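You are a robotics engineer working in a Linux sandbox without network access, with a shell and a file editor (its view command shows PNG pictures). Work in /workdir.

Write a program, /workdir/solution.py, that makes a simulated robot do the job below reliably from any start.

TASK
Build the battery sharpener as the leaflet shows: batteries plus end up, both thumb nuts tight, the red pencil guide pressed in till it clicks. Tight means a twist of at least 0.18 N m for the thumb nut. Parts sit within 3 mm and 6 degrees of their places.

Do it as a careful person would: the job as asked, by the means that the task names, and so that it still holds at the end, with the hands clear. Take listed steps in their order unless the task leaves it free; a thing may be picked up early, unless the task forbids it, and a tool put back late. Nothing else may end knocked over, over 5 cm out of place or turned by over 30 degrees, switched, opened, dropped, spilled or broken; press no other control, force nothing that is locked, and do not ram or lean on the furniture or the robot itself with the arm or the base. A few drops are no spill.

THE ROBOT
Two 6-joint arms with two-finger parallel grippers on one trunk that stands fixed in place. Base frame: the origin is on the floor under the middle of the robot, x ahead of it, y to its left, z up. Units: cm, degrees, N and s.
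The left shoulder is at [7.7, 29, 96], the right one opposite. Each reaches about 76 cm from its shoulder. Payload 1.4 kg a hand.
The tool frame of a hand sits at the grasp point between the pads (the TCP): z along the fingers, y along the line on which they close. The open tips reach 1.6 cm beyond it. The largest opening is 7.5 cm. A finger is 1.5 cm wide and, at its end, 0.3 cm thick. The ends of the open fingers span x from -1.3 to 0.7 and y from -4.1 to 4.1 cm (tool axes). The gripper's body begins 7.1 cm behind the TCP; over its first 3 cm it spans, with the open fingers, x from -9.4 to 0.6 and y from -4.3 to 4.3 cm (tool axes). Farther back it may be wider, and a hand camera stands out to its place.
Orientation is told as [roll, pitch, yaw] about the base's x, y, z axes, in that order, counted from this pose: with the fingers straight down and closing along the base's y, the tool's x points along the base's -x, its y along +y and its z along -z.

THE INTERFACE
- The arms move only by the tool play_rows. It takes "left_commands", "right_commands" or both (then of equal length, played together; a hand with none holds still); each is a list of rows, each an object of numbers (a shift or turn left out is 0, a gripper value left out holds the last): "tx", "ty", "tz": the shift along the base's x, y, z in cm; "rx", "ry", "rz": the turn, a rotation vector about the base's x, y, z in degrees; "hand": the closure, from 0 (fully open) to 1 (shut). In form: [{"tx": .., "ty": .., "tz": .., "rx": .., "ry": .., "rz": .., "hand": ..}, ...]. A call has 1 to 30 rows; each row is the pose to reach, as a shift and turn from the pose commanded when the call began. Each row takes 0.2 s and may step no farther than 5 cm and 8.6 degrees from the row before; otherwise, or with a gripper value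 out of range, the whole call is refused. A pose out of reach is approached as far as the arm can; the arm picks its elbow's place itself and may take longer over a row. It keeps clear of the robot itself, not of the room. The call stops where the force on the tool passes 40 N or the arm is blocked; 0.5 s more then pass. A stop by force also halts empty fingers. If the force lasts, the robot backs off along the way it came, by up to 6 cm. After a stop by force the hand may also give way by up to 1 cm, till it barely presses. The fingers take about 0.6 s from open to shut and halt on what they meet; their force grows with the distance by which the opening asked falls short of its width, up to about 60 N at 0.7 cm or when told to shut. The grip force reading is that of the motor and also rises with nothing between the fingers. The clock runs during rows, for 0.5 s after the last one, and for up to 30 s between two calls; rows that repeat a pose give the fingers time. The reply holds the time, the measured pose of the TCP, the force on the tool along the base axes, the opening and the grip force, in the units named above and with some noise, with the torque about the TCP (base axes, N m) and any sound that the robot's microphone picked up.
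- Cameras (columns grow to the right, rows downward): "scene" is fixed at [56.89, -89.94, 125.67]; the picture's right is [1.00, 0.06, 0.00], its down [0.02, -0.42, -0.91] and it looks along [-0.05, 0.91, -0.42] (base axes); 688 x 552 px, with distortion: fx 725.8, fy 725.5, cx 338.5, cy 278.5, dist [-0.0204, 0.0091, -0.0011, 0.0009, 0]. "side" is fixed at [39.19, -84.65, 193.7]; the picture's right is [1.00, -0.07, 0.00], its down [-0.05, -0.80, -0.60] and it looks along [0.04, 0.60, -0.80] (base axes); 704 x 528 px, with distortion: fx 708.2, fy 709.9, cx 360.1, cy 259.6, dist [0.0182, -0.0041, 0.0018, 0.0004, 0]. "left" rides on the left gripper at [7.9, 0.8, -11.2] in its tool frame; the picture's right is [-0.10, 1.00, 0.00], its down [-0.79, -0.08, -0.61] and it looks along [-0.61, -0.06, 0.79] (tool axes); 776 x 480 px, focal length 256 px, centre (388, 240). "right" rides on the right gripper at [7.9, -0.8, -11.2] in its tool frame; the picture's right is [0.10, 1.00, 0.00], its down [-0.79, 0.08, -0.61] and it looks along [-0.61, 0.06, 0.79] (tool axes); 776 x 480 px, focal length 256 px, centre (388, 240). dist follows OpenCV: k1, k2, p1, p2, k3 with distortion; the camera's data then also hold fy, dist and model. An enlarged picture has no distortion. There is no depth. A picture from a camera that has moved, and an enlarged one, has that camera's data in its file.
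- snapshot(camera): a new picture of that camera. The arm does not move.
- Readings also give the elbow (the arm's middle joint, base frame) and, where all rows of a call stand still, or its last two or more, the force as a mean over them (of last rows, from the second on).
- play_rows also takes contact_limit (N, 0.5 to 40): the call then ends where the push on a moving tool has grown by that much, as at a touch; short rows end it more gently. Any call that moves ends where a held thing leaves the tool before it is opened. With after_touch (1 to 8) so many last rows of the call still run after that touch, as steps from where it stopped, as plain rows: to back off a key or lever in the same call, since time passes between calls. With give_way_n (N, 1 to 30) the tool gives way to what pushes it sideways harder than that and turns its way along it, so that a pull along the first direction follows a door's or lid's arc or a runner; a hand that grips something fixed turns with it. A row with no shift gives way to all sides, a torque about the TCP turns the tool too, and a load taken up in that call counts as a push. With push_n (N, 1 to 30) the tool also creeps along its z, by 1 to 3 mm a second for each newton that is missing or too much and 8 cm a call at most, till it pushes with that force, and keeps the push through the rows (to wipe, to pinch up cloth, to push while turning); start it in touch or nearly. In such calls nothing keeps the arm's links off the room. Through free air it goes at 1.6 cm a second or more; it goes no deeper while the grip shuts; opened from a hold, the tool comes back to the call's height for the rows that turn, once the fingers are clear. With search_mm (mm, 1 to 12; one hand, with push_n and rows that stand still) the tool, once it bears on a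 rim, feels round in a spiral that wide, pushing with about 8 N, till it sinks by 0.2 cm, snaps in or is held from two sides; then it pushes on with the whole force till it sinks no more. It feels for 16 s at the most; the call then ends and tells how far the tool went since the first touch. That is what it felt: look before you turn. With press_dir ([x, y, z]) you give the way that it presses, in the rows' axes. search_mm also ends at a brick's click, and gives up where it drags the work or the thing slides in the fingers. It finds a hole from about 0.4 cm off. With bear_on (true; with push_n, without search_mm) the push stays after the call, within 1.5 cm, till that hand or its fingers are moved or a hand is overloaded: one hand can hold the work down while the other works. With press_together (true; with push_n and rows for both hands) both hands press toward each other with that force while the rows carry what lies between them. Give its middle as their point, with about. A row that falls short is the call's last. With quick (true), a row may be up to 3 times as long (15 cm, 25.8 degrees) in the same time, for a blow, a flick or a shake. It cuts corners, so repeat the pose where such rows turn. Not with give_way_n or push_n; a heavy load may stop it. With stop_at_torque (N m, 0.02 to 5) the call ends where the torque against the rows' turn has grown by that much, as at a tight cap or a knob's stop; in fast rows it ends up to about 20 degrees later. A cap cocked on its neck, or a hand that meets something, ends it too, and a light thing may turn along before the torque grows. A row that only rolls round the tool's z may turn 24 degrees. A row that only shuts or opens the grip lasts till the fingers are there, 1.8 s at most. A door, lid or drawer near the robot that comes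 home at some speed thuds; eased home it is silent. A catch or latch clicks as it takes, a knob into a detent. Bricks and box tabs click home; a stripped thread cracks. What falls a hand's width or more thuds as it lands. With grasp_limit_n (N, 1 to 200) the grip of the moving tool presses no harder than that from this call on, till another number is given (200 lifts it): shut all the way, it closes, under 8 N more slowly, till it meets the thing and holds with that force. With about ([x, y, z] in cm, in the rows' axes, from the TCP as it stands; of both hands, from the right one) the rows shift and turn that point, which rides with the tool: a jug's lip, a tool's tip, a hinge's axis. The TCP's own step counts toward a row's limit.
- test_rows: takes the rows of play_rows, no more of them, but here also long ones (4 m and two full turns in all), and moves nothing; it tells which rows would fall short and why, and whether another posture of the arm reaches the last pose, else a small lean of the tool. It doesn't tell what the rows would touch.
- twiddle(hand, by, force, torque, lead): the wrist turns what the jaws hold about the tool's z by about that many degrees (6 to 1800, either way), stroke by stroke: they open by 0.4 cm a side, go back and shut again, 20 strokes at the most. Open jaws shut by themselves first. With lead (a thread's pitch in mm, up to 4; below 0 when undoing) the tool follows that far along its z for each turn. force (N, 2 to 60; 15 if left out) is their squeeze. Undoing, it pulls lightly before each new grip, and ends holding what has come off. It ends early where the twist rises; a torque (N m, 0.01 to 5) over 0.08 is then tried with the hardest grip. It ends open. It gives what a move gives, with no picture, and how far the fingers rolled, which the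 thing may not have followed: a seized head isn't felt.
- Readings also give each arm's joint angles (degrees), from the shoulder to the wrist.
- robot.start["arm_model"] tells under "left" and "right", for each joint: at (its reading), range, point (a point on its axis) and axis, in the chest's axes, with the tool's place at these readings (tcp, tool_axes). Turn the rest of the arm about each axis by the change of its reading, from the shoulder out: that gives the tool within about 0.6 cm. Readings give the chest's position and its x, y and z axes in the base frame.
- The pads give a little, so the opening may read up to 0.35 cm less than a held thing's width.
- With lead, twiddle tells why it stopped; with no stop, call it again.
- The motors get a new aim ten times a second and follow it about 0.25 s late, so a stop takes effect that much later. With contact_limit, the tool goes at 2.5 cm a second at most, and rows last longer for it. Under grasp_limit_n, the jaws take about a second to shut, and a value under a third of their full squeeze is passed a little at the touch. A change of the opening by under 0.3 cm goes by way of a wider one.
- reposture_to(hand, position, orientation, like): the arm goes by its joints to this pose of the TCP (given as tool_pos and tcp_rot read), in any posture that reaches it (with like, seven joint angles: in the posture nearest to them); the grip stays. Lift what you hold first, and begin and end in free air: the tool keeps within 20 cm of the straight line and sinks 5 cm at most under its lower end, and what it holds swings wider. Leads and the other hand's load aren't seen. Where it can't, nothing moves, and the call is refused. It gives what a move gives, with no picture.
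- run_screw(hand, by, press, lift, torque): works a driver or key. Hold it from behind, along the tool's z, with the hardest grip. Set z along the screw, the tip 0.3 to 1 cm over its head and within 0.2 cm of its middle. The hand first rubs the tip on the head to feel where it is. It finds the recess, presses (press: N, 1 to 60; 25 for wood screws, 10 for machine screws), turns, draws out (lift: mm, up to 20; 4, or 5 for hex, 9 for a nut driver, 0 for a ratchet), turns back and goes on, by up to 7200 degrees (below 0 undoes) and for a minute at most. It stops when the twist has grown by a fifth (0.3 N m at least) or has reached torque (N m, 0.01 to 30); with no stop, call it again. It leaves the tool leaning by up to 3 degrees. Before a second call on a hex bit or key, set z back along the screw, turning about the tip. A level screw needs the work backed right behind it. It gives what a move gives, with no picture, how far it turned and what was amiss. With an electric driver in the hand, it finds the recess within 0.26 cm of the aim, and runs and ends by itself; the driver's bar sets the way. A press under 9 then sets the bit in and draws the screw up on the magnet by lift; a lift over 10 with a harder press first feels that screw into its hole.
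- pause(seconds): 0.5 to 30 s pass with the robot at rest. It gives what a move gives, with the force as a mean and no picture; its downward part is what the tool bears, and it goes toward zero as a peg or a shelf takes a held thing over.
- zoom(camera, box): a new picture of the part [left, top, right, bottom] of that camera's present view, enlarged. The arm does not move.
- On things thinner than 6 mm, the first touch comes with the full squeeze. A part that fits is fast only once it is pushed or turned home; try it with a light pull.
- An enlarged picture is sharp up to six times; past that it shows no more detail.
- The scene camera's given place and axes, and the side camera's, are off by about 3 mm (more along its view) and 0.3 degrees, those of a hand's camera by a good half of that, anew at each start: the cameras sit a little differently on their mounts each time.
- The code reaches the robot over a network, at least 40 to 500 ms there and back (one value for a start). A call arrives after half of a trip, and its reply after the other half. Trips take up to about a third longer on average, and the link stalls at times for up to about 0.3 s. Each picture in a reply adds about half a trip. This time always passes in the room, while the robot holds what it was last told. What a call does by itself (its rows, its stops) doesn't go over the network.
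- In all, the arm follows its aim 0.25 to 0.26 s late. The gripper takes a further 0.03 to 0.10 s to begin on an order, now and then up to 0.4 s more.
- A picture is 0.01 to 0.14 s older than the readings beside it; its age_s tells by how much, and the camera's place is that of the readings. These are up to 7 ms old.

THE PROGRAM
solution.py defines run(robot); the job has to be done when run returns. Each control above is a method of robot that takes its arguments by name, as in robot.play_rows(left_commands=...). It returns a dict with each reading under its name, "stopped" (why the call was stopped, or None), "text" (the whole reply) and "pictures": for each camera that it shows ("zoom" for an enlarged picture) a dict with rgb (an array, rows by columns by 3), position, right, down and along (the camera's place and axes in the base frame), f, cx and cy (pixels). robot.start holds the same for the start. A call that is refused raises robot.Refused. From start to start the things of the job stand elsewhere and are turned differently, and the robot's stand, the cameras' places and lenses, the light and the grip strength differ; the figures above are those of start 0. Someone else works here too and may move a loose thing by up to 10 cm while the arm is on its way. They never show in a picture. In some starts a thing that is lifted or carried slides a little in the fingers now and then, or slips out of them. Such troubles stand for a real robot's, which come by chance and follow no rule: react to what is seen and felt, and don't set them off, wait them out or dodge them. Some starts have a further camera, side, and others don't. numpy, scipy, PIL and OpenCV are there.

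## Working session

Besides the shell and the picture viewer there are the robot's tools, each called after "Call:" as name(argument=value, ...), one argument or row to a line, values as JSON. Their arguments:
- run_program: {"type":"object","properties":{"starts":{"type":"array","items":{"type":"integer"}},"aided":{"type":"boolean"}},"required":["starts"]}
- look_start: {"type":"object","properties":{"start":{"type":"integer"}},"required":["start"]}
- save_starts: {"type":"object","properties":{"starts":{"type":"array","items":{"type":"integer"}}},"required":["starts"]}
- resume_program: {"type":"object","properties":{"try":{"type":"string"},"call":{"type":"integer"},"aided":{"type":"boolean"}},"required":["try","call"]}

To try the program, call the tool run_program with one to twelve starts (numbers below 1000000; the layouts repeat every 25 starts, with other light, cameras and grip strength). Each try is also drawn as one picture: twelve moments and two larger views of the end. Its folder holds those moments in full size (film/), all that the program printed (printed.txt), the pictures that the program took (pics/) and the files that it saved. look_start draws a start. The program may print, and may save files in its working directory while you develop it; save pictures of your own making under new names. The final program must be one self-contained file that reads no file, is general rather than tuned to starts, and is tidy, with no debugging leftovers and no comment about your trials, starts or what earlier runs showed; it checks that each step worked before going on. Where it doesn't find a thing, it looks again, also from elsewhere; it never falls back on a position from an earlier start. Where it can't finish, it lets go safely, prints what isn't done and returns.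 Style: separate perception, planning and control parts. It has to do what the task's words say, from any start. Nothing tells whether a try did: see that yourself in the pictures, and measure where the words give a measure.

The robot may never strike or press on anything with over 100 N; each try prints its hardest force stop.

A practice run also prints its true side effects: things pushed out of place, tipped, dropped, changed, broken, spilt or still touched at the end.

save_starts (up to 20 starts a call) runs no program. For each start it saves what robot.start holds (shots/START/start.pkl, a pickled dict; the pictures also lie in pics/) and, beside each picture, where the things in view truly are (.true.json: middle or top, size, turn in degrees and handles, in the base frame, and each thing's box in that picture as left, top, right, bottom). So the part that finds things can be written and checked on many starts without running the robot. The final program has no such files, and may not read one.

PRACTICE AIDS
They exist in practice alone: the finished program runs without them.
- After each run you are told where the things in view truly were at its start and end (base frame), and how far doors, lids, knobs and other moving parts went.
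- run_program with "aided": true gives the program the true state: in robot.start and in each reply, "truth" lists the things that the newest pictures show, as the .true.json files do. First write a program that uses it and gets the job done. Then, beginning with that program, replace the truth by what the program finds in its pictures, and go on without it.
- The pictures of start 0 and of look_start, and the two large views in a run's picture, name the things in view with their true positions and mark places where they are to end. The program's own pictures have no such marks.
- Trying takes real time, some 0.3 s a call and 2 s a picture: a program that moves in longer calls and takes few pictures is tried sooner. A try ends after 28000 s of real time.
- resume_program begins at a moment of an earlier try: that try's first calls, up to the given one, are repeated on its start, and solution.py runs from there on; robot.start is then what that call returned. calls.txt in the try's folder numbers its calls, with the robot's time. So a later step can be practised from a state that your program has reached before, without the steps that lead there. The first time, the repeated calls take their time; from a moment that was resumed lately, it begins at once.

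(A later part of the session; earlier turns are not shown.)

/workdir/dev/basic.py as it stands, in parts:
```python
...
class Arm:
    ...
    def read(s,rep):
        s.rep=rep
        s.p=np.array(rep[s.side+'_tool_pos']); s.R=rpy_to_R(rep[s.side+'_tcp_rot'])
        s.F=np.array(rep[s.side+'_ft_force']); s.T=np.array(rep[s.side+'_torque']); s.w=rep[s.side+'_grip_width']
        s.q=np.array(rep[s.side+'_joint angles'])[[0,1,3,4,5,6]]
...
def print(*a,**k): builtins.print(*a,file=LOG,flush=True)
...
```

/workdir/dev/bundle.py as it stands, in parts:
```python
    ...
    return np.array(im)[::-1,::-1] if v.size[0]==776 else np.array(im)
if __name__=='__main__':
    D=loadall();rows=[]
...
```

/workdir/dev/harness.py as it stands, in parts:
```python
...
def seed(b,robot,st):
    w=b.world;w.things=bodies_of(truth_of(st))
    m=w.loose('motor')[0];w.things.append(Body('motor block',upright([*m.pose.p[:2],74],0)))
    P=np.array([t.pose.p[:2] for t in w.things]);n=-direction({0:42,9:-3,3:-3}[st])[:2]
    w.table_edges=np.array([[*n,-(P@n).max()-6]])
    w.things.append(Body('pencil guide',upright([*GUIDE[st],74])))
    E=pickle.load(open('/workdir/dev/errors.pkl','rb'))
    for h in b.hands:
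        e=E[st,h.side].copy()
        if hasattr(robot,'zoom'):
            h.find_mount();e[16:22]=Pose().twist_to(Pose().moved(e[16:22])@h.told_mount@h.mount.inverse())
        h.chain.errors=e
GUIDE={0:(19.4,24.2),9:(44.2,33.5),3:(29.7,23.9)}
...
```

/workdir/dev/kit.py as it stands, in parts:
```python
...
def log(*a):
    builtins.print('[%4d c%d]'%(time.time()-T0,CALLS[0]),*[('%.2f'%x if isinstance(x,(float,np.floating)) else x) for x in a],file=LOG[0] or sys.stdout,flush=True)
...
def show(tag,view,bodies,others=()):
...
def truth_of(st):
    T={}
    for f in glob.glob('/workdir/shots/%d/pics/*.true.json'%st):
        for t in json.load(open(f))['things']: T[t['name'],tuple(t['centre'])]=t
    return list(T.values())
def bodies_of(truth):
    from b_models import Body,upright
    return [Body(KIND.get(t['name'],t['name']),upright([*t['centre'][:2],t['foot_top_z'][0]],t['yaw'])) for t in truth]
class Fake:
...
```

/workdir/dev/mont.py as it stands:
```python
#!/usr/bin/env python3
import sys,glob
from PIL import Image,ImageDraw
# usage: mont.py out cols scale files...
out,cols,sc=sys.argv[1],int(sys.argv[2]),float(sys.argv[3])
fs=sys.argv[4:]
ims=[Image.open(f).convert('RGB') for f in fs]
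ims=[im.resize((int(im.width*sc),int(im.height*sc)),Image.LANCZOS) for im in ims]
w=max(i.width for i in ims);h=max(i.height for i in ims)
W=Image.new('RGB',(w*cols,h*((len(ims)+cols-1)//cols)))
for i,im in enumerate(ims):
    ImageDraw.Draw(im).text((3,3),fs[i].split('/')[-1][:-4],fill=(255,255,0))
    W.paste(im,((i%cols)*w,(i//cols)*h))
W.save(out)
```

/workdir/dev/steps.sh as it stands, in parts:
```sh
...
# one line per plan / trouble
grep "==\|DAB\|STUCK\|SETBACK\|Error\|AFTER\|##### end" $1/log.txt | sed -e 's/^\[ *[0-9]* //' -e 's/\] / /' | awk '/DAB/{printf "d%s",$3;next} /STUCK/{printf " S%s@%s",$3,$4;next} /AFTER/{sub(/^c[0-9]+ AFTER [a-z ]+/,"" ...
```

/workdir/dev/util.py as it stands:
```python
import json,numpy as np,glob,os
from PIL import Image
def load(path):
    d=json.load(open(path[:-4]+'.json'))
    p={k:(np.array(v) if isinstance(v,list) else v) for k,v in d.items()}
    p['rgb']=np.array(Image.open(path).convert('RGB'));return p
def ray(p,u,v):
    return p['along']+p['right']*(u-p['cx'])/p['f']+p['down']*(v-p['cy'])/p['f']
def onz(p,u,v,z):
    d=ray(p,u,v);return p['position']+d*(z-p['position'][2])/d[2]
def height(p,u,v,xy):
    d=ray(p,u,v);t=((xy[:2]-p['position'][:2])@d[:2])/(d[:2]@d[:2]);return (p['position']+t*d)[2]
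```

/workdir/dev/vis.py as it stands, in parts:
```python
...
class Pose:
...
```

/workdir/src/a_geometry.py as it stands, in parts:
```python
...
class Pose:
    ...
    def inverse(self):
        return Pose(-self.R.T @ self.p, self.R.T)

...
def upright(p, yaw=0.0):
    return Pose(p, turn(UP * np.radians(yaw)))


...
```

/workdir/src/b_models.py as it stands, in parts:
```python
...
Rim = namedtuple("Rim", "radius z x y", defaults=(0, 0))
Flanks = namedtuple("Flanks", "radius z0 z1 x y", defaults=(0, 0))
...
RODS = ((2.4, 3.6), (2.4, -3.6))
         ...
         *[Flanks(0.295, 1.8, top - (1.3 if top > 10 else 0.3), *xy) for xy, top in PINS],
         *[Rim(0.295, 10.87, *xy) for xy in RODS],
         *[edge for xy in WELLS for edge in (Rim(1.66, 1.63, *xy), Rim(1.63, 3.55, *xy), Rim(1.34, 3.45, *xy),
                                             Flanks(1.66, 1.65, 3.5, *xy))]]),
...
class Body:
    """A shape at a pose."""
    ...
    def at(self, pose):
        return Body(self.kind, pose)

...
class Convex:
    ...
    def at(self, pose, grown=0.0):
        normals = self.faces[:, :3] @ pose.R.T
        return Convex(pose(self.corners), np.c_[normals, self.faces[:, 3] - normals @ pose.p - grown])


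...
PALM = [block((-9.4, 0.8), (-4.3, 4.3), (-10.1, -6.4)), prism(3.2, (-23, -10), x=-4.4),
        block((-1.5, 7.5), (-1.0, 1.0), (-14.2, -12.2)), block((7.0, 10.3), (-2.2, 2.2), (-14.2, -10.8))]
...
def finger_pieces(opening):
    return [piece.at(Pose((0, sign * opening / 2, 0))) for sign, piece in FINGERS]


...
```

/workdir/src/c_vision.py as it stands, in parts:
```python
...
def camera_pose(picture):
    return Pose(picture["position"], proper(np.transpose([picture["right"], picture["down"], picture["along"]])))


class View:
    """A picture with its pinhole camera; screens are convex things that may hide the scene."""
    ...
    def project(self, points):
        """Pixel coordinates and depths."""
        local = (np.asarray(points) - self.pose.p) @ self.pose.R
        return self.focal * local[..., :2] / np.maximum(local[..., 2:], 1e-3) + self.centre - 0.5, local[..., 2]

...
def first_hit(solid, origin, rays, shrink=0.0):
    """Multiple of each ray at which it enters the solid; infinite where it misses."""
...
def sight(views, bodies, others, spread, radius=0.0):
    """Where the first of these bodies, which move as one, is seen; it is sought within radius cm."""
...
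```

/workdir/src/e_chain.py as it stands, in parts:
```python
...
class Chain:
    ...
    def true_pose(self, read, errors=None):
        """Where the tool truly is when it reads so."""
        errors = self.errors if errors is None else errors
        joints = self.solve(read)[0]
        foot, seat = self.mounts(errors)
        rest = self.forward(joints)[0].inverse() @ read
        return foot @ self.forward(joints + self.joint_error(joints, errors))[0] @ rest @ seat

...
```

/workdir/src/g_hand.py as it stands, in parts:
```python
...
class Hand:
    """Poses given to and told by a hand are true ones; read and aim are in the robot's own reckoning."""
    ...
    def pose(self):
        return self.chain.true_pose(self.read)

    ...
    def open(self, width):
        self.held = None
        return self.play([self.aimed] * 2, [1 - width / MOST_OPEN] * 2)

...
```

View /tmp/m.png

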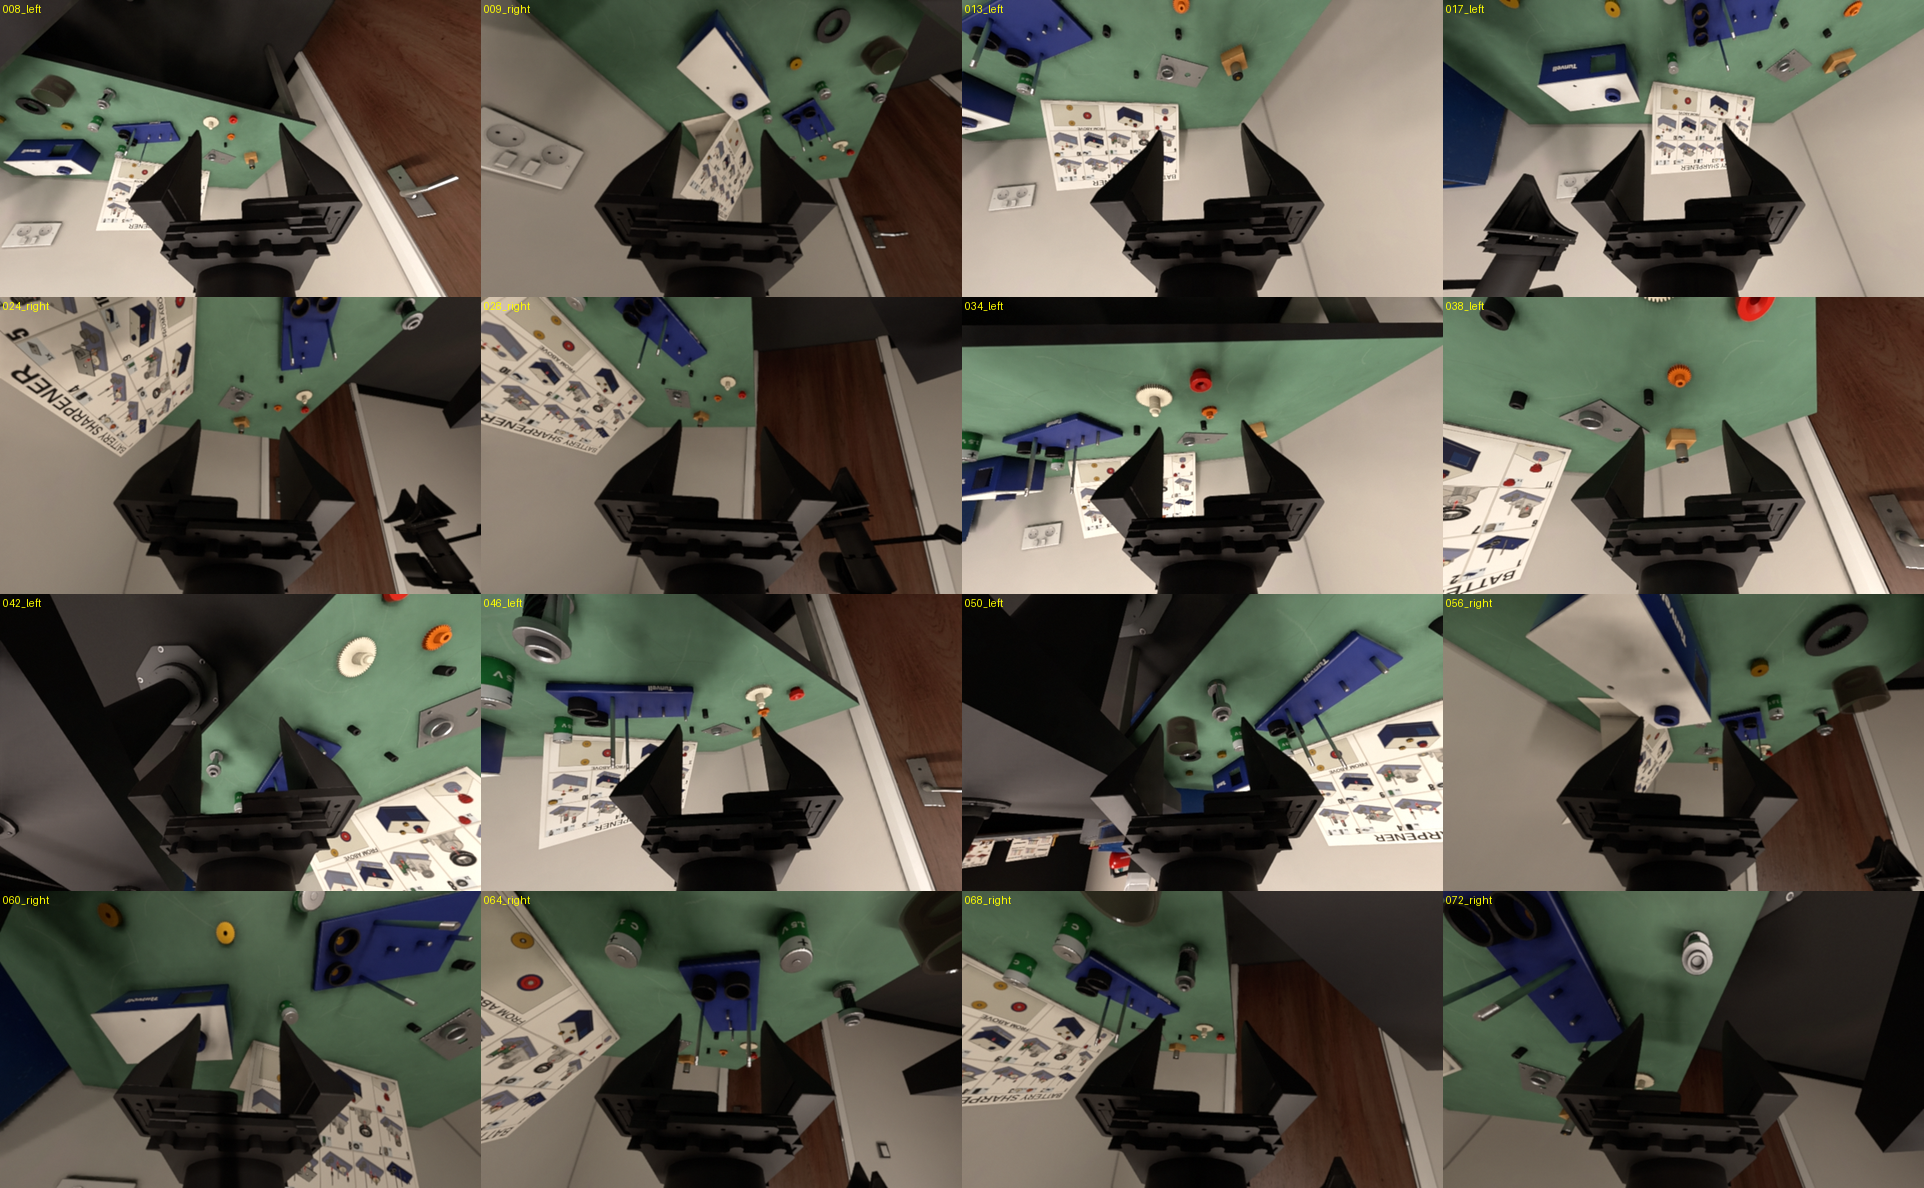

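Call:
run_program(
  starts=[0,2,3,4,8,9,10],
  aided=true,
)

```text
start 0: the program ran to its end; ended at 134 s after 55 calls; force stops 0; side effects: none; picture: runs/021_start0/film.png
truly, at the start (base frame, cm): sharpener base middle [44.9, 5.2, 80.0], turned -24.0 degrees; drive gear middle [24.8, 8.6, 75.7], turned -75.0 degrees; idler gear middle [23.8, 30.6, 74.8], turned -38.0 degrees; spacer middle [31.1, 3.1, 75.0], turned -38.0 degrees; spacer middle [27.8, 16.7, 75.0], turned -27.0 degrees; spacer middle [18.9, 13.0, 75.0], turned -48.0 degrees; gear deck middle [37.0, 26.9, 74.9], turned -28.0 degrees; motor middle [23.6, 39.0, 77.8], turned -38.0 degrees; cutter head middle [41.3, -13.9, 77.0], turned -19.0 degrees; shavings cup middle [51.4, -13.5, 76.7], turned -34.0 degrees; ring gear middle [61.2, -24.9, 74.7], turned -29.0 degrees; battery middle [59.3, 7.2, 76.5], turned -16.0 degrees; battery middle [64.2, 1.7, 76.5], turned -25.0 degrees; sharpener hood middle [75.8, -6.5, 79.4], turned -39.0 degrees; thumb nut middle [63.5, -17.2, 74.7], turned -19.0 degrees; thumb nut middle [70.2, -18.5, 74.7], turned -36.0 degrees
truly, at the end (base frame, cm): sharpener base middle [44.9, 5.2, 80.0], turned -24.0 degrees; drive gear middle [24.8, 8.6, 75.7], turned -75.0 degrees; idler gear middle [23.8, 30.6, 74.8], turned -38.0 degrees; spacer middle [31.1, 3.1, 75.0], turned -38.0 degrees; spacer middle [27.8, 16.7, 75.0], turned -27.0 degrees; spacer middle [18.9, 13.0, 75.0], turned -48.0 degrees; gear deck middle [37.0, 26.9, 74.9], turned -28.0 degrees; motor middle [23.6, 39.0, 77.8], turned -38.0 degrees; cutter head middle [41.3, -13.9, 77.0], turned -19.0 degrees; shavings cup middle [51.4, -13.5, 76.7], turned -34.0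 degrees; ring gear middle [61.2, -24.9, 74.7], turned -29.0 degrees; battery middle [59.3, 7.2, 76.5], turned -16.0 degrees; battery middle [64.2, 1.7, 76.5], turned -25.0 degrees; sharpener hood middle [75.8, -6.5, 79.4], turned -39.0 degrees; thumb nut middle [63.5, -17.2, 74.7], turned -19.0 degrees; thumb nut middle [70.2, -18.5, 74.7], turned -36.0 degrees

start 2: the program ran to its end; ended at 134 s after 57 calls; force stops 0; side effects: none; picture: runs/021_start2/film.png
truly, at the start (base frame, cm): sharpener base middle [53.8, 12.4, 80.0], turned -79.0 degrees; drive gear middle [37.9, 23.6, 75.7], turned -88.0 degrees; idler gear middle [39.8, 47.2, 74.8], turned -98.0 degrees; spacer middle [63.0, 29.7, 75.0], turned -77.0 degrees; spacer middle [40.8, 29.5, 75.0], turned -92.0 degrees; spacer middle [47.0, 37.0, 75.0], turned -109.0 degrees; gear deck middle [60.5, 41.6, 74.9], turned -87.0 degrees; motor middle [54.7, 53.5, 77.8], turned -82.0 degrees; cutter head middle [38.4, 11.8, 77.0], turned -69.0 degrees; shavings cup middle [51.1, -3.0, 76.7], turned -94.0 degrees; ring gear middle [37.3, -5.7, 74.7], turned -110.0 degrees; battery middle [43.4, 10.2, 76.5], turned -94.0 degrees; battery middle [50.2, -10.3, 76.5], turned -85.0 degrees; sharpener hood middle [62.3, -9.3, 79.4], turned -85.0 degrees; thumb nut middle [48.2, -15.4, 74.7], turned -105.0 degrees; thumb nut middle [53.0, -20.7, 74.7], turned -76.0 degrees
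truly, at the end (base frame, cm): sharpener base middle [53.8, 12.4, 80.0], turned -79.0 degrees; drive gear middle [37.9, 23.6, 75.7], turned -88.0 degrees; idler gear middle [39.8, 47.2, 74.8], turned -98.0 degrees; spacer middle [63.0, 29.7, 75.0], turned -77.0 degrees; spacer middle [40.8, 29.5, 75.0], turned -92.0 degrees; spacer middle [47.0, 37.0, 75.0], turned -109.0 degrees; gear deck middle [60.5, 41.6, 74.9], turned -87.0 degrees; motor middle [54.7, 53.5, 77.8], turned -82.0 degrees; cutter head middle [38.4, 11.8, 77.0], turned -69.0 degrees; shavings cup middle [51.1, -3.0, 76.7], turned -94.0 degrees; ring gear middle [37.3, -5.7, 74.7], turned -110.0 degrees; battery middle [43.4, 10.2, 76.5], turned -94.0 degrees; battery middle [50.2, -10.3, 76.5], turned -85.0 degrees; sharpener hood middle [62.3, -9.3, 79.4], turned -85.0 degrees; thumb nut middle [48.2, -15.4, 74.7], turned -105.0 degrees; thumb nut middle [53.0, -20.7, 74.7], turned -76.0 degrees

start 3: the program ran to its end; ended at 976 s after 434 calls; force stops 0; side effects: none; picture: runs/021_start3/film.png
truly, at the start (base frame, cm): sharpener base middle [51.5, -9.6, 80.0], turned -76.0 degrees; drive gear middle [39.7, 5.0, 75.7], turned -84.0 degrees; idler gear middle [29.5, 6.3, 74.8], turned -66.0 degrees; spacer middle [46.0, 6.5, 75.0], turned -82.0 degrees; spacer middle [48.5, 18.3, 75.0], turned -74.0 degrees; spacer middle [35.0, 23.2, 75.0], turned -91.0 degrees; gear deck middle [61.3, 19.5, 74.9], turned -73.0 degrees; motor middle [48.3, 31.7, 77.8], turned -106.0 degrees; cutter head middle [30.4, -19.5, 77.0], turned -62.0 degrees; shavings cup middle [32.7, -34.0, 76.7], turned -69.0 degrees; ring gear middle [33.6, -45.9, 74.7], turned -79.0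 degrees; battery middle [57.2, -24.4, 76.5], turned -121.0 degrees; battery middle [45.0, -23.7, 76.5], turned -123.0 degrees; sharpener hood middle [57.3, -38.8, 79.4], turned -74.0 degrees; thumb nut middle [44.4, -34.9, 74.7], turned -78.0 degrees; thumb nut middle [44.4, -45.3, 74.7], turned -71.0 degrees
truly, at the end (base frame, cm): sharpener base middle [39.4, -9.0, 80.0], turned -90.0 degrees; drive gear middle [39.7, 5.0, 75.7], turned -84.0 degrees; idler gear middle [29.5, 6.3, 74.8], turned -66.0 degrees; spacer middle [46.0, 6.5, 75.0], turned -82.0 degrees; spacer middle [48.5, 18.3, 75.0], turned -74.0 degrees; spacer middle [35.0, 23.2, 75.0], turned -91.0 degrees; gear deck middle [61.3, 19.5, 74.9], turned -73.0 degrees; motor middle [48.3, 31.7, 77.8], turned -106.0 degrees; cutter head middle [30.4, -19.5, 77.0], turned -62.0 degrees; shavings cup middle [32.7, -34.0, 76.7], turned -69.0 degrees; ring gear middle [33.6, -45.9, 74.7], turned -79.0 degrees; battery middle [57.2, -24.4, 76.5], turned -121.0 degrees; battery middle [45.0, -23.7, 76.5], turned -123.0 degrees; sharpener hood middle [39.5, -9.0, 81.0], turned -90.0 degrees; thumb nut middle [43.0, -11.4, 85.6], turned -74.0 degrees; thumb nut middle [35.8, -11.4, 85.6], turned -55.0 degrees

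start 4: the program ran to its end; ended at 144 s after 56 calls; force stops 0; side effects: none; picture: runs/021_start4/film.png
truly, at the start (base frame, cm): sharpener base middle [48.8, 5.3, 80.0], turned -61.0 degrees; drive gear middle [27.3, 12.7, 75.7], turned -26.0 degrees; idler gear middle [21.5, 5.9, 74.8], turned -54.0 degrees; spacer middle [37.9, 22.3, 75.0], turned -16.0 degrees; spacer middle [32.2, 22.5, 75.0], turned -69.0 degrees; spacer middle [23.7, 30.0, 75.0], turned -47.0 degrees; gear deck middle [39.8, 32.5, 74.9], turned -61.0 degrees; motor middle [24.1, 39.9, 77.8], turned -59.0 degrees; cutter head middle [43.7, -18.7, 77.0], turned -68.0 degrees; shavings cup middle [57.2, -20.6, 76.7], turned -59.0 degrees; ring gear middle [64.5, -30.5, 74.7], turned -26.0 degrees; battery middle [44.0, -7.9, 76.5], turned -34.0 degrees; battery middle [58.0, -7.0, 76.5], turned -48.0 degrees; sharpener hood middle [72.0, -8.5, 79.4], turned -39.0 degrees; thumb nut middle [64.9, -17.8, 74.7], turned -45.0 degrees; thumb nut middle [70.6, -22.5, 74.7], turned -24.0 degrees
truly, at the end (base frame, cm): sharpener base middle [48.8, 5.3, 80.0], turned -61.0 degrees; drive gear middle [27.3, 12.7, 75.7], turned -26.0 degrees; idler gear middle [21.5, 5.9, 74.8], turned -54.0 degrees; spacer middle [37.9, 22.3, 75.0], turned -16.0 degrees; spacer middle [32.2, 22.5, 75.0], turned -69.0 degrees; spacer middle [23.7, 30.0, 75.0], turned -47.0 degrees; gear deck middle [39.8, 32.5, 74.9], turned -61.0 degrees; motor middle [24.1, 39.9, 77.8], turned -59.0 degrees; cutter head middle [43.7, -18.7, 77.0], turned -68.0 degrees; shavings cup middle [57.2, -20.6, 76.7], turned -59.0 degrees; ring gear middle [64.5, -30.5, 74.7], turned -26.0 degrees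; battery middle [44.0, -7.9, 76.5], turned -34.0 degrees; battery middle [58.0, -7.0, 76.5], turned -48.0 degrees; sharpener hood middle [72.0, -8.5, 79.4], turned -39.0 degrees; thumb nut middle [64.9, -17.8, 74.7], turned -45.0 degrees; thumb nut middle [70.6, -22.5, 74.7], turned -24.0 degrees

start 8: the program ran to its end; ended at 148 s after 55 calls; force stops 0; side effects: none; picture: runs/021_start8/film.png
truly, at the start (base frame, cm): sharpener base middle [62.2, -4.5, 80.0], turned -88.0 degrees; drive gear middle [41.9, 4.8, 75.7], turned -112.0 degrees; idler gear middle [50.2, 20.0, 74.8], turned -72.0 degrees; spacer middle [49.9, 9.9, 75.0], turned -110.0 degrees; spacer middle [56.6, 10.2, 75.0], turned -119.0 degrees; spacer middle [46.0, 23.5, 75.0], turned -73.0 degrees; gear deck middle [66.5, 19.0, 74.9], turned -111.0 degrees; motor middle [51.7, 31.7, 77.8], turned -87.0 degrees; cutter head middle [49.9, -21.0, 77.0], turned -84.0 degrees; shavings cup middle [40.7, -28.9, 76.7], turned -66.0 degrees; ring gear middle [53.9, -42.7, 74.7], turned -61.0 degrees; battery middle [57.7, -19.0, 76.5], turned -124.0 degrees; battery middle [43.6, -20.7, 76.5], turned -105.0 degrees; sharpener hood middle [77.6, -30.1, 79.4], turned -69.0 degrees; thumb nut middle [53.2, -28.3, 74.7], turned -107.0 degrees; thumb nut middle [52.8, -34.0, 74.7], turned -71.0 degrees
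truly, at the end (base frame, cm): sharpener base middle [62.2, -4.5, 80.0], turned -88.0 degrees; drive gear middle [41.9, 4.8, 75.7], turned -112.0 degrees; idler gear middle [50.2, 20.0, 74.8], turned -72.0 degrees; spacer middle [49.9, 9.9, 75.0], turned -110.0 degrees; spacer middle [56.6, 10.2, 75.0], turned -119.0 degrees; spacer middle [46.0, 23.5, 75.0], turned -73.0 degrees; gear deck middle [66.5, 19.0, 74.9], turned -111.0 degrees; motor middle [51.7, 31.7, 77.8], turned -87.0 degrees; cutter head middle [49.9, -21.0, 77.0], turned -84.0 degrees; shavings cup middle [40.7, -28.9, 76.7], turned -66.0 degrees; ring gear middle [53.9, -42.7, 74.7], turned -61.0 degrees; battery middle [57.7, -19.0, 76.5], turned -124.0 degrees; battery middle [43.6, -20.7, 76.5], turned -105.0 degrees; sharpener hood middle [77.6, -30.1, 79.4], turned -69.0 degrees; thumb nut middle [53.2, -28.3, 74.7], turned -107.0 degrees; thumb nut middle [52.8, -34.0, 74.7], turned -71.0 degrees

start 9: the program ran to its end; ended at 997 s after 461 calls; force stops 0; side effects: none; picture: runs/021_start9/film.png
truly, at the start (base frame, cm): sharpener base middle [56.8, 1.9, 80.0], turned -90.0 degrees; drive gear middle [39.5, 11.0, 75.7], turned -117.0 degrees; idler gear middle [43.7, 21.4, 74.8], turned -128.0 degrees; spacer middle [48.6, 10.6, 75.0], turned -106.0 degrees; spacer middle [62.8, 20.5, 75.0], turned -57.0 degrees; spacer middle [67.4, 21.1, 75.0], turned -70.0 degrees; gear deck middle [64.0, 32.1, 74.9], turned -78.0 degrees; motor middle [51.6, 43.2, 77.8], turned -99.0 degrees; cutter head middle [50.9, -11.0, 77.0], turned -101.0 degrees; shavings cup middle [44.5, -20.5, 76.7], turned -119.0 degrees; ring gear middle [46.4, -28.9, 74.7],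 turned -88.0 degrees; battery middle [57.7, -12.6, 76.5], turned -64.0 degrees; battery middle [52.8, -22.7, 76.5], turned -87.0 degrees; sharpener hood middle [65.0, -25.9, 79.4], turned -89.0 degrees; thumb nut middle [53.4, -30.2, 74.7], turned -115.0 degrees; thumb nut middle [53.2, -38.4, 74.7], turned -91.0 degrees
truly, at the end (base frame, cm): sharpener base middle [42.4, -4.2, 80.0], turned -101.0 degrees; drive gear middle [39.5, 11.0, 75.7], turned -117.0 degrees; idler gear middle [43.7, 21.4, 74.8], turned -128.0 degrees; spacer middle [48.6, 10.6, 75.0], turned -106.0 degrees; spacer middle [62.8, 20.5, 75.0], turned -57.0 degrees; spacer middle [67.4, 21.1, 75.0], turned -70.0 degrees; gear deck middle [64.0, 32.1, 74.9], turned -78.0 degrees; motor middle [51.6, 43.2, 77.8], turned -99.0 degrees; cutter head middle [50.9, -11.0, 77.0], turned -101.0 degrees; shavings cup middle [44.5, -20.5, 76.7], turned -119.0 degrees; ring gear middle [46.4, -28.9, 74.7], turned -88.0 degrees; battery middle [57.7, -12.6, 76.5], turned -64.0 degrees; battery middle [52.8, -22.7, 76.5], turned -87.0 degrees; sharpener hood middle [42.5, -4.2, 81.0], turned -102.0 degrees; thumb nut middle [45.5, -7.2, 85.9], turned -179.0 degrees; thumb nut middle [38.4, -5.9, 85.6], turned -106.0 degrees

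start 10: the program ran to its end; ended at 150 s after 55 calls; force stops 0; side effects: none; picture: runs/021_start10/film.png
truly, at the start (base frame, cm): sharpener base middle [46.6, -18.7, 80.0], turned -88.0 degrees; drive gear middle [33.2, -7.2, 75.7], turned -79.0 degrees; idler gear middle [31.9, 4.1, 74.8], turned -59.0 degrees; spacer middle [56.8, 0.1, 75.0], turned -108.0 degrees; spacer middle [41.7, -1.1, 75.0], turned -74.0 degrees; spacer middle [52.5, 9.8, 75.0], turned -115.0 degrees; gear deck middle [68.2, 5.4, 74.9], turned -56.0 degrees; motor middle [39.7, 22.7, 77.8], turned -81.0 degrees; cutter head middle [30.8, -24.3, 77.0], turned -63.0 degrees; shavings cup middle [34.4, -43.9, 76.7], turned -83.0 degrees; ring gear middle [29.3, -53.9, 74.7], turned -99.0 degrees; battery middle [57.6, -26.3, 76.5], turned -108.0 degrees; battery middle [35.1, -30.4, 76.5], turned -90.0 degrees; sharpener hood middle [56.3, -40.5, 79.4], turned -98.0 degrees; thumb nut middle [43.4, -48.9, 74.7], turned -89.0 degrees; thumb nut middle [46.4, -55.6, 74.7], turned -81.0 degrees
truly, at the end (base frame, cm): sharpener base middle [46.6, -18.7, 80.0], turned -88.0 degrees; drive gear middle [33.2, -7.2, 75.7], turned -79.0 degrees; idler gear middle [31.9, 4.1, 74.8], turned -59.0 degrees; spacer middle [56.8, 0.1, 75.0], turned -108.0 degrees; spacer middle [41.7, -1.1, 75.0], turned -74.0 degrees; spacer middle [52.5, 9.8, 75.0], turned -115.0 degrees; gear deck middle [68.2, 5.4, 74.9], turned -56.0 degrees; motor middle [39.7, 22.7, 77.8], turned -81.0 degrees; cutter head middle [30.8, -24.3, 77.0], turned -63.0 degrees; shavings cup middle [34.4, -43.9, 76.7], turned -83.0 degrees; ring gear middle [29.3, -53.9, 74.7], turned -99.0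 degrees; battery middle [57.6, -26.3, 76.5], turned -108.0 degrees; battery middle [35.1, -30.4, 76.5], turned -90.0 degrees; sharpener hood middle [56.3, -40.5, 79.4], turned -98.0 degrees; thumb nut middle [43.4, -48.9, 74.7], turned -89.0 degrees; thumb nut middle [46.4, -55.6, 74.7], turned -81.0 degrees
```

```bash
cd /workdir; for s in 0 2 4 8 10; do grep -h "SETBACK\|survey done\|Error" runs/021_start$s/log.txt; done; for s in 3 9; do grep "==\|DAB\|STUCK\|SETBACK\|Error\|AFTER\|BED\|TWIST\|CLICK\|HEARD\|survey done" runs/021_start$s/log.txt | sed -e 's/^\[ *[0-9]* //' -e 's/  */ /g'| cut -c1-170; done
```

```text
[ 138 c55] survey done 18
[ 139 c57] survey done 18
[ 150 c56] survey done 18
[ 147 c55] survey done 18
[ 149 c55] survey done 18
c57] survey done 18
c59] == base to [40. -9. 74.] -90.00 left 0.72 (-46.0, 42.0)
c78] == hood direct right 0.44 [16. 14.] [ 0. 14.] 0
c138] BED -0.32
c141] AFTER hood 0.85 400 [ 0.11 0.24 -0.18] 39
c141] == thumb nut direct right 1.59 [-8. 7.] [30. 7.] 0.55
c267] TWIST [0.28 0.3 0.43 0.49]
c271] AFTER thumb nut 0.74 212 [ 0.03 -0.33 0.01] 74
c271] == thumb nut direct right 1.59 [-21. 7.] [30. 7.] 0.55
c393] TWIST [0.29 0.32 0.33 0.19 0.47 0.5 ]
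c397] AFTER thumb nut 0.79 212 [ 0.01 -0.23 0.04] 103
c397] == pencil guide direct left 1.63 [-40. 14.] [-59. 14.] 0.45
c428] . l 5 to [39.45 -4.07 88.63] err [-0.13 0.13 0.58] 0.3deg F [ 4. -5. 9.] T [0.15 0.04 0.03] w 0.01 HEARD snap
c432] CLICK True
c433] AFTER pencil guide 0.80 212 [-0.09 -0.05 -0.13] 118
c55] survey done 18
c57] == base to [43. -4.5 74. ] -100.00 left 0.68 (-50.0, 35.0)
c76] == hood [55. 16.5 74. ] right 3.04 [31. 56.] [45. 56.] 0
c98] == hood direct left 1.64 [ 5. 28.] [-20. 28.] 0
c141] STUCK 1 1.73
c155] STUCK 9 1.66
c189] BED 0.05
c192] AFTER hood 0.83 445 [ 0.06 -0.53 0.17] 58
c192] == thumb nut direct right 1.59 [-5. 7.] [30. 7.] 0.55
c281] TWIST [0.17 0.21 0.27 0.24 0.25 0.25 0.28 0.26 0.3 0.35 0.35]
c285] AFTER thumb nut 0.79 216 [ 0.11 -0.16 -0.04] 83
c285] == thumb nut direct right 1.59 [-11. 7.] [40. 7.] 0.55
c411] TWIST [0.28 0.31 0.28 0.3 0.43 0.52]
c415] AFTER thumb nut 0.79 216 [ 0.12 -0.13 -0.04] 115
c415] == pencil guide direct left 1.44 [10. 14.] [-41. 14.] 0.45
c442] STUCK 1 0.89
c443] DAB 1
c454] . l 5 to [42.89 0.22 88.87] err [ 0.4 -0.03 0.14] 0.7deg F [ 5. -3. 5.] T [-0.02 -0.04 0.01] w 0.00 HEARD snap
c459] CLICK True
c460] AFTER pencil guide 0.74 213 [-0.06 -0.07 -0.06] 136
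```

```bash
cd /workdir; python3 dev/mont.py /tmp/m.png 2 1.0 runs/021_start3/ov/039_after.jpg runs/021_start9/ov/058_after.jpg $(ls runs/021_start3/ov/*mate* | head -1) $(ls runs/021_start9/ov/06*mate* | head -1)
```

```text
(no output)
```

View /tmp/m.png

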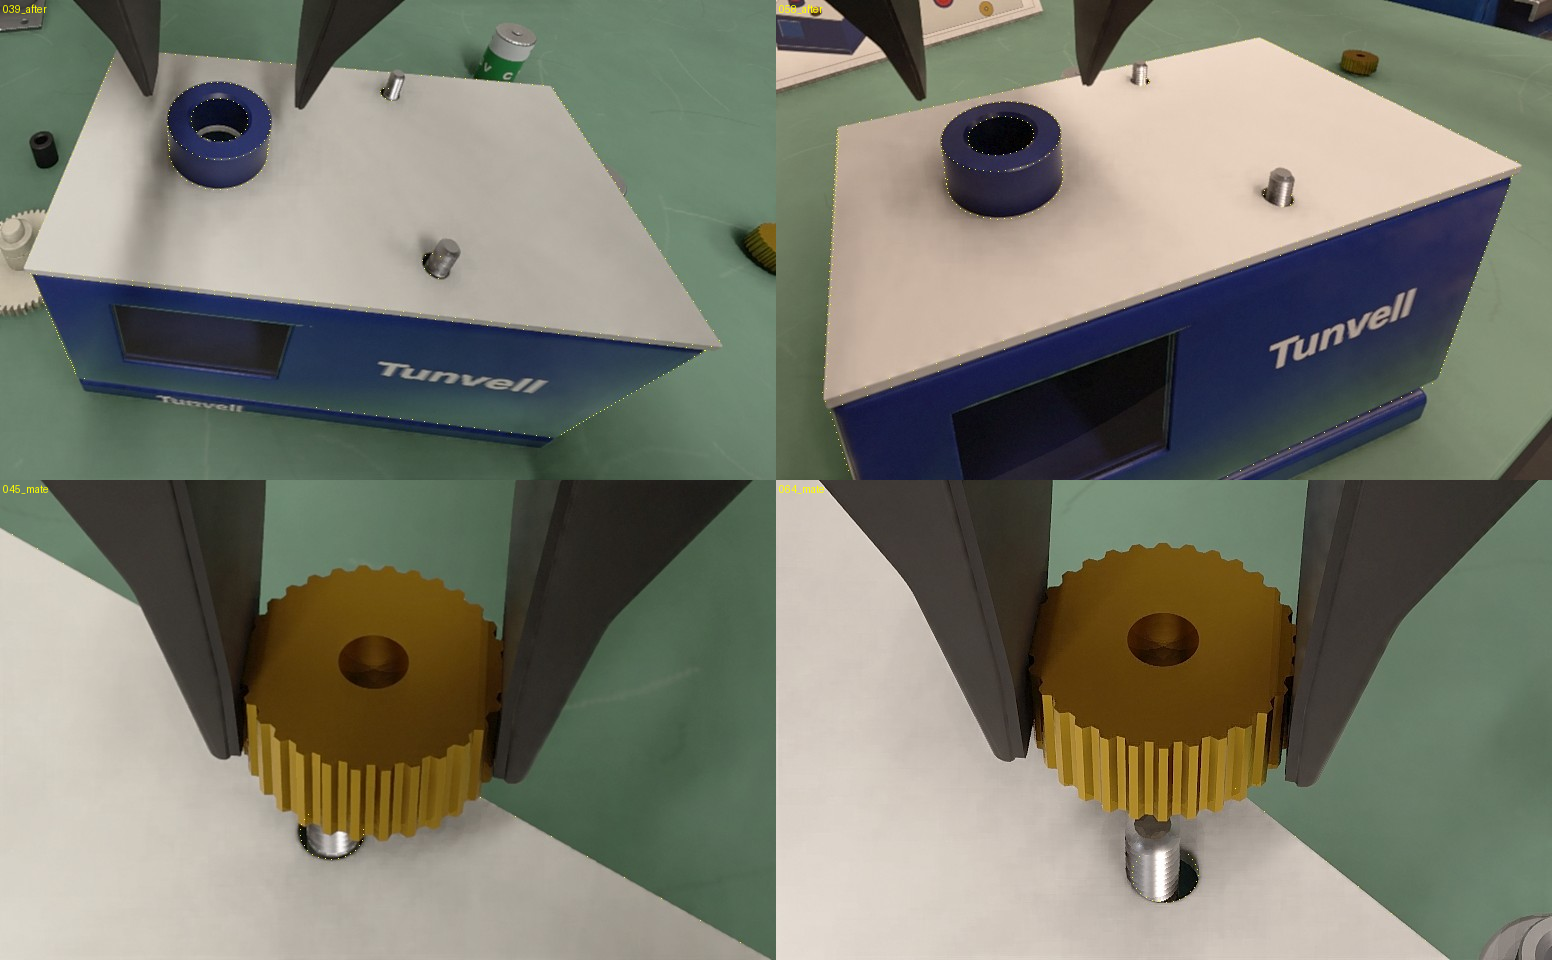

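```bash
cd /workdir; python3 - <<'E'
p='src/b_models.py';s=open(p).read()
s=s.replace('''         *[Rim(0.295, 10.87, *xy) for xy in RODS],
''','''         *[edge for xy in RODS for edge in (Rim(0.295, 10.87, *xy), Flanks(0.285, 11.0, 11.95, *xy), Rim(0.2, 12.1, *xy))],
''')
open(p,'w').write(s)
E
cat > /tmp/t.py <<'E'
import sys;sys.path[:0]=['/workdir/dev']
from harness import *
import util
os.chdir('/tmp')
E=pickle.load(open('/workdir/dev/errors.pkl','rb'))
for st,side,xy,yaw,rng in((3,'right',(39.5,-9),-90,(0,0)),(9,'left',(42.7,-4.5),-100,(0,0))):
    d='/workdir/runs/021_start%d/'%st;h=Hand(Fake(st),side);h.chain.errors=E[st,side]
    want={3:141,9:192}[st]
    L=[l for l in open(d+'calls.txt') if 'zoom' in l]
    nums=[int(l.split()[0].strip(':.')) for l in L];F=sorted(glob.glob(d+'pics/*_zoom.png'))
    for n,f in zip(nums,F):
        if not want-4<=n<=want: continue
        pic=util.load(f);read=camera_pose(pic)@h.told_mount.inverse();tool=h.chain.true_pose(read)
        v=View.of(pic,tool@h.told_mount,[p.at(tool,.1).faces for p in finger_pieces(3.5 if n<want else 4.6)+PALM[:2]])
        hood=Body('hood',upright([*xy,75.7],yaw));s=sight([v],[hood],[],(.6,.6,.5,.02,.02,.05),1.0);hood=hood.at(s.pose)
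        for spread in ((.2,.2,.3,.01,.01,.02),):
            base=Body('base',hood.pose@Pose((0,0,-1.7)));b=sight([v],[base],[hood],spread)
            off=(b.pose@Pose((0,0,1.6))).inverse()@hood.pose;pr=np.array([(*r,9.3) for r in RODS])
            print(st,n,f[-12:],'q %.2f %.2f'%(s.quality,b.quality),b.count,'at rods',(off(pr)-pr).ravel(),'lean %.1f'%off.lean,show('x',v,[base.at(b.pose)],[hood]))
E
rm -rf /tmp/ov; head -3 runs/021_start9/calls.txt | cut -c1-100; python3 /tmp/t.py
```

```text
1 2.5 s play_rows
2 2.5 s zoom
3 8.2 s play_rows
3 137 168_zoom.png q 0.82 0.76 126 at rods [-0.02  0.02 -0.03 -0.06  0.02  0.01] lean 0.6 1
3 138 169_zoom.png q 0.83 0.76 126 at rods [-0.01  0.02 -0.03 -0.05  0.02  0.  ] lean 0.6 2
3 141 172_zoom.png q 0.84 0.78 126 at rods [-0.03  0.02 -0.05 -0.05  0.02 -0.01] lean 0.5 3
9 188 223_zoom.png q 0.83 0.72 79 at rods [0.04 0.07 0.14 0.06 0.07 0.14] lean 0.1 4
9 189 224_zoom.png q 0.84 0.72 79 at rods [0.04 0.08 0.13 0.07 0.08 0.13] lean 0.1 5
9 192 227_zoom.png q 0.84 0.61 64 at rods [-0.05 -0.1   0.4  -0.15 -0.1   0.49] lean 0.8 6
```

```bash
cd /workdir; cat > dev/colours.py <<'E'
import sys;sys.path[:0]=['/workdir/dev']
from harness import *
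import util
def feats(rgb):
    im=np.log(cv2.GaussianBlur(rgb.astype(np.float32),(0,0),.7)+6)
    f=np.dstack([im[...,0]-im[...,1],im[...,2]-im[...,1],im.mean(2)])
    g=(f[...,0]<-.15)&(f[...,1]<-.05)&(f[...,2]>3.6)&(f[...,0]>-.7)
    return f,np.median(f[g],axis=0),g
def paints(v,bodies):
    W,H=v.size;uv=np.mgrid[:H,:W][::-1].reshape(2,-1).T
    rays=np.c_[(uv+.5-v.centre)/v.focal,np.ones(len(uv))]@v.pose.R.T
    best=np.full(len(uv),np.inf);lab=np.zeros(len(uv),int);names=['none']
    for b in bodies:
        px=v.project(b.corners)[0];i=np.flatnonzero(((uv>px.min(0))&(uv<px.max(0))).all(1))
        for s in b.shape.solids:
            t=first_hit(s,b.pose.inverse()(v.pose.p),rays[i]@b.pose.R);k=t<best[i];n=b.kind+'/'+s.paint
            if n not in names: names.append(n)
            best[i[k]]=t[k];lab[i[k]]=names.index(n)
    return lab.reshape(H,W),names
if __name__=='__main__':
    S={}
    for st in range(13):
        B=bodies_of(truth_of(st))
        if st in GUIDE: B.append(Body('pencil guide',upright([*GUIDE[st],74])))
        m=[b for b in B if b.kind=='motor'][0];B.append(Body('motor block',upright([*m.pose.p[:2],74],m.pose.yaw)))
        for cam in('scene','side'):
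            v=View.of(util.load('/workdir/shots/%d/pics/000_%s.png'%(st,cam)));f,t,g=feats(v.rgb);C=[];good=set()
            for b in B:
                s=sight([v],[b],[o for o in B if o is not b],(.6,.6,.05,.005,.005,.05 if b.kind!='motor block' else .5),.8)
                C.append(b.at(s.pose))
                if s.quality<.5 or s.count<8: good.add(b.kind)
            lab,names=paints(v,C);S.setdefault('table0',[]).append(t[None]);S.setdefault('table',[]).append((f-t)[g&(lab==0)][::300])
            for i,n in enumerate(names[1:],1):
                if n.split('/')[0] in good: continue
                k=cv2.erode((lab==i).astype('uint8'),np.ones((3,3)))>0
                if k.sum()>3: x=(f-t)[k];S.setdefault(n,[]).append(x[np.random.randint(len(x),size=100)])
    pickle.dump(S,open('/tmp/col.pkl','wb'))
    for n,x in S.items():
        X=np.vstack(x);q=np.percentile(X,[5,25,50,75,95],axis=0)
        print('%-22s %2d'%(n,len(x)),'u',q[:,0],'v',q[:,1],'l',q[:,2])
E
time python3 dev/colours.py | sed -e 's/  */ /g'
```

```text
table0 26 u [-0.29 -0.25 -0.24 -0.23 -0.18] v [-0.32 -0.29 -0.27 -0.25 -0.22] l [4.39 4.43 4.45 4.51 4.58]
table 26 u [-0.04 -0.01 -0. 0.01 0.03] v [-0.06 -0.01 0. 0.01 0.03] l [-0.43 -0.1 -0. 0.07 0.18]
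base/blue 26 u [-0.04 0.1 0.13 0.18 0.24] v [0.51 0.79 0.94 1. 1.09] l [-1.56 -0.71 -0.54 -0.43 -0.09]
base/black 26 u [0.17 0.25 0.3 0.33 0.39] v [0.14 0.22 0.28 0.42 0.77] l [-2.4 -2.14 -1.96 -1.67 -1.14]
base/steel 26 u [-0.12 -0.01 0.07 0.21 0.28] v [0.01 0.14 0.27 0.49 1.01] l [-1.26 -0.85 -0.57 -0.37 0.49]
spacer/black 20 u [-0.09 0.06 0.18 0.25 0.32] v [-0.16 -0.05 0.05 0.12 0.18] l [-2.24 -2.03 -1.78 -1.29 -0.87]
gear deck/grey 25 u [0.21 0.29 0.31 0.32 0.34] v [0.08 0.14 0.16 0.17 0.19] l [-0.71 -0.18 -0.03 0.1 0.43]
cutter head/steel 24 u [-0.04 0.13 0.25 0.29 0.32] v [-0.07 0.05 0.14 0.18 0.21] l [-1.04 -0.63 -0.33 0.02 0.57]
cutter head/shaded 24 u [-0.1 0.01 0.09 0.24 0.3 ] v [-0.1 0. 0.07 0.15 0.21] l [-2.23 -2.02 -1.01 -0.36 0.38]
shavings cup/smoke 25 u [0.17 0.24 0.33 0.4 0.44] v [-0.16 -0.1 -0.05 -0. 0.04] l [-1.4 -1.14 -0.96 -0.78 -0.52]
ring gear/black 25 u [0.06 0.26 0.32 0.34 0.37] v [-0.02 0.13 0.17 0.19 0.22] l [-2.37 -1.76 -0.99 -0.76 -0.27]
battery/green 17 u [-1.11 -0.91 -0.7 -0.47 -0.19] v [-0.81 -0.7 -0.58 -0.41 -0.2 ] l [-1.9 -1.56 -1.28 -0.95 -0.51]
battery/label 17 u [0.14 0.2 0.24 0.26 0.27] v [0.06 0.13 0.16 0.18 0.2 ] l [-0.55 -0.14 0.05 0.22 0.42]
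battery/steel 17 u [0.27 0.31 0.32 0.33 0.35] v [0.13 0.15 0.16 0.18 0.2 ] l [-0.22 -0.02 0.07 0.2 0.52]
hood/blue 24 u [-0.19 -0.12 -0.05 0.05 0.25] v [0.25 0.62 0.9 1.08 1.17] l [-2. -1.5 -1.21 -0.93 -0.42]
hood/white 24 u [0.28 0.29 0.3 0.31 0.32] v [0.16 0.17 0.18 0.18 0.2 ] l [0.62 0.77 0.82 0.85 0.9 ]
pencil guide/red 5 u [1.24 1.58 1.82 2.03 2.25] v [-0.15 -0.06 0.01 0.07 0.18] l [-1.95 -1.35 -1.05 -0.67 -0.31]
motor block/wood 23 u [0.5 0.57 0.61 0.64 0.71] v [-0.68 -0.56 -0.43 -0.33 -0.19] l [-0.94 -0.59 -0.34 -0.06 0.17]
motor/steel 21 u [0.27 0.34 0.42 0.51 0.62] v [-0.44 -0.26 -0.13 -0.02 0.05] l [-0.9 -0.66 -0.51 -0.4 -0.28]
motor/black 21 u [0.2 0.33 0.37 0.4 0.46] v [-0.1 -0.01 0.06 0.11 0.16] l [-1.71 -1.45 -1.16 -0.96 -0.67]
motor/brass 6 u [0.46 0.52 0.53 0.56 0.58] v [-0.97 -0.81 -0.73 -0.62 -0.52] l [-0.44 -0.32 -0.16 0.15 0.26]
real	1m9.858s
user	0m56.473s
sys	0m5.648s
```

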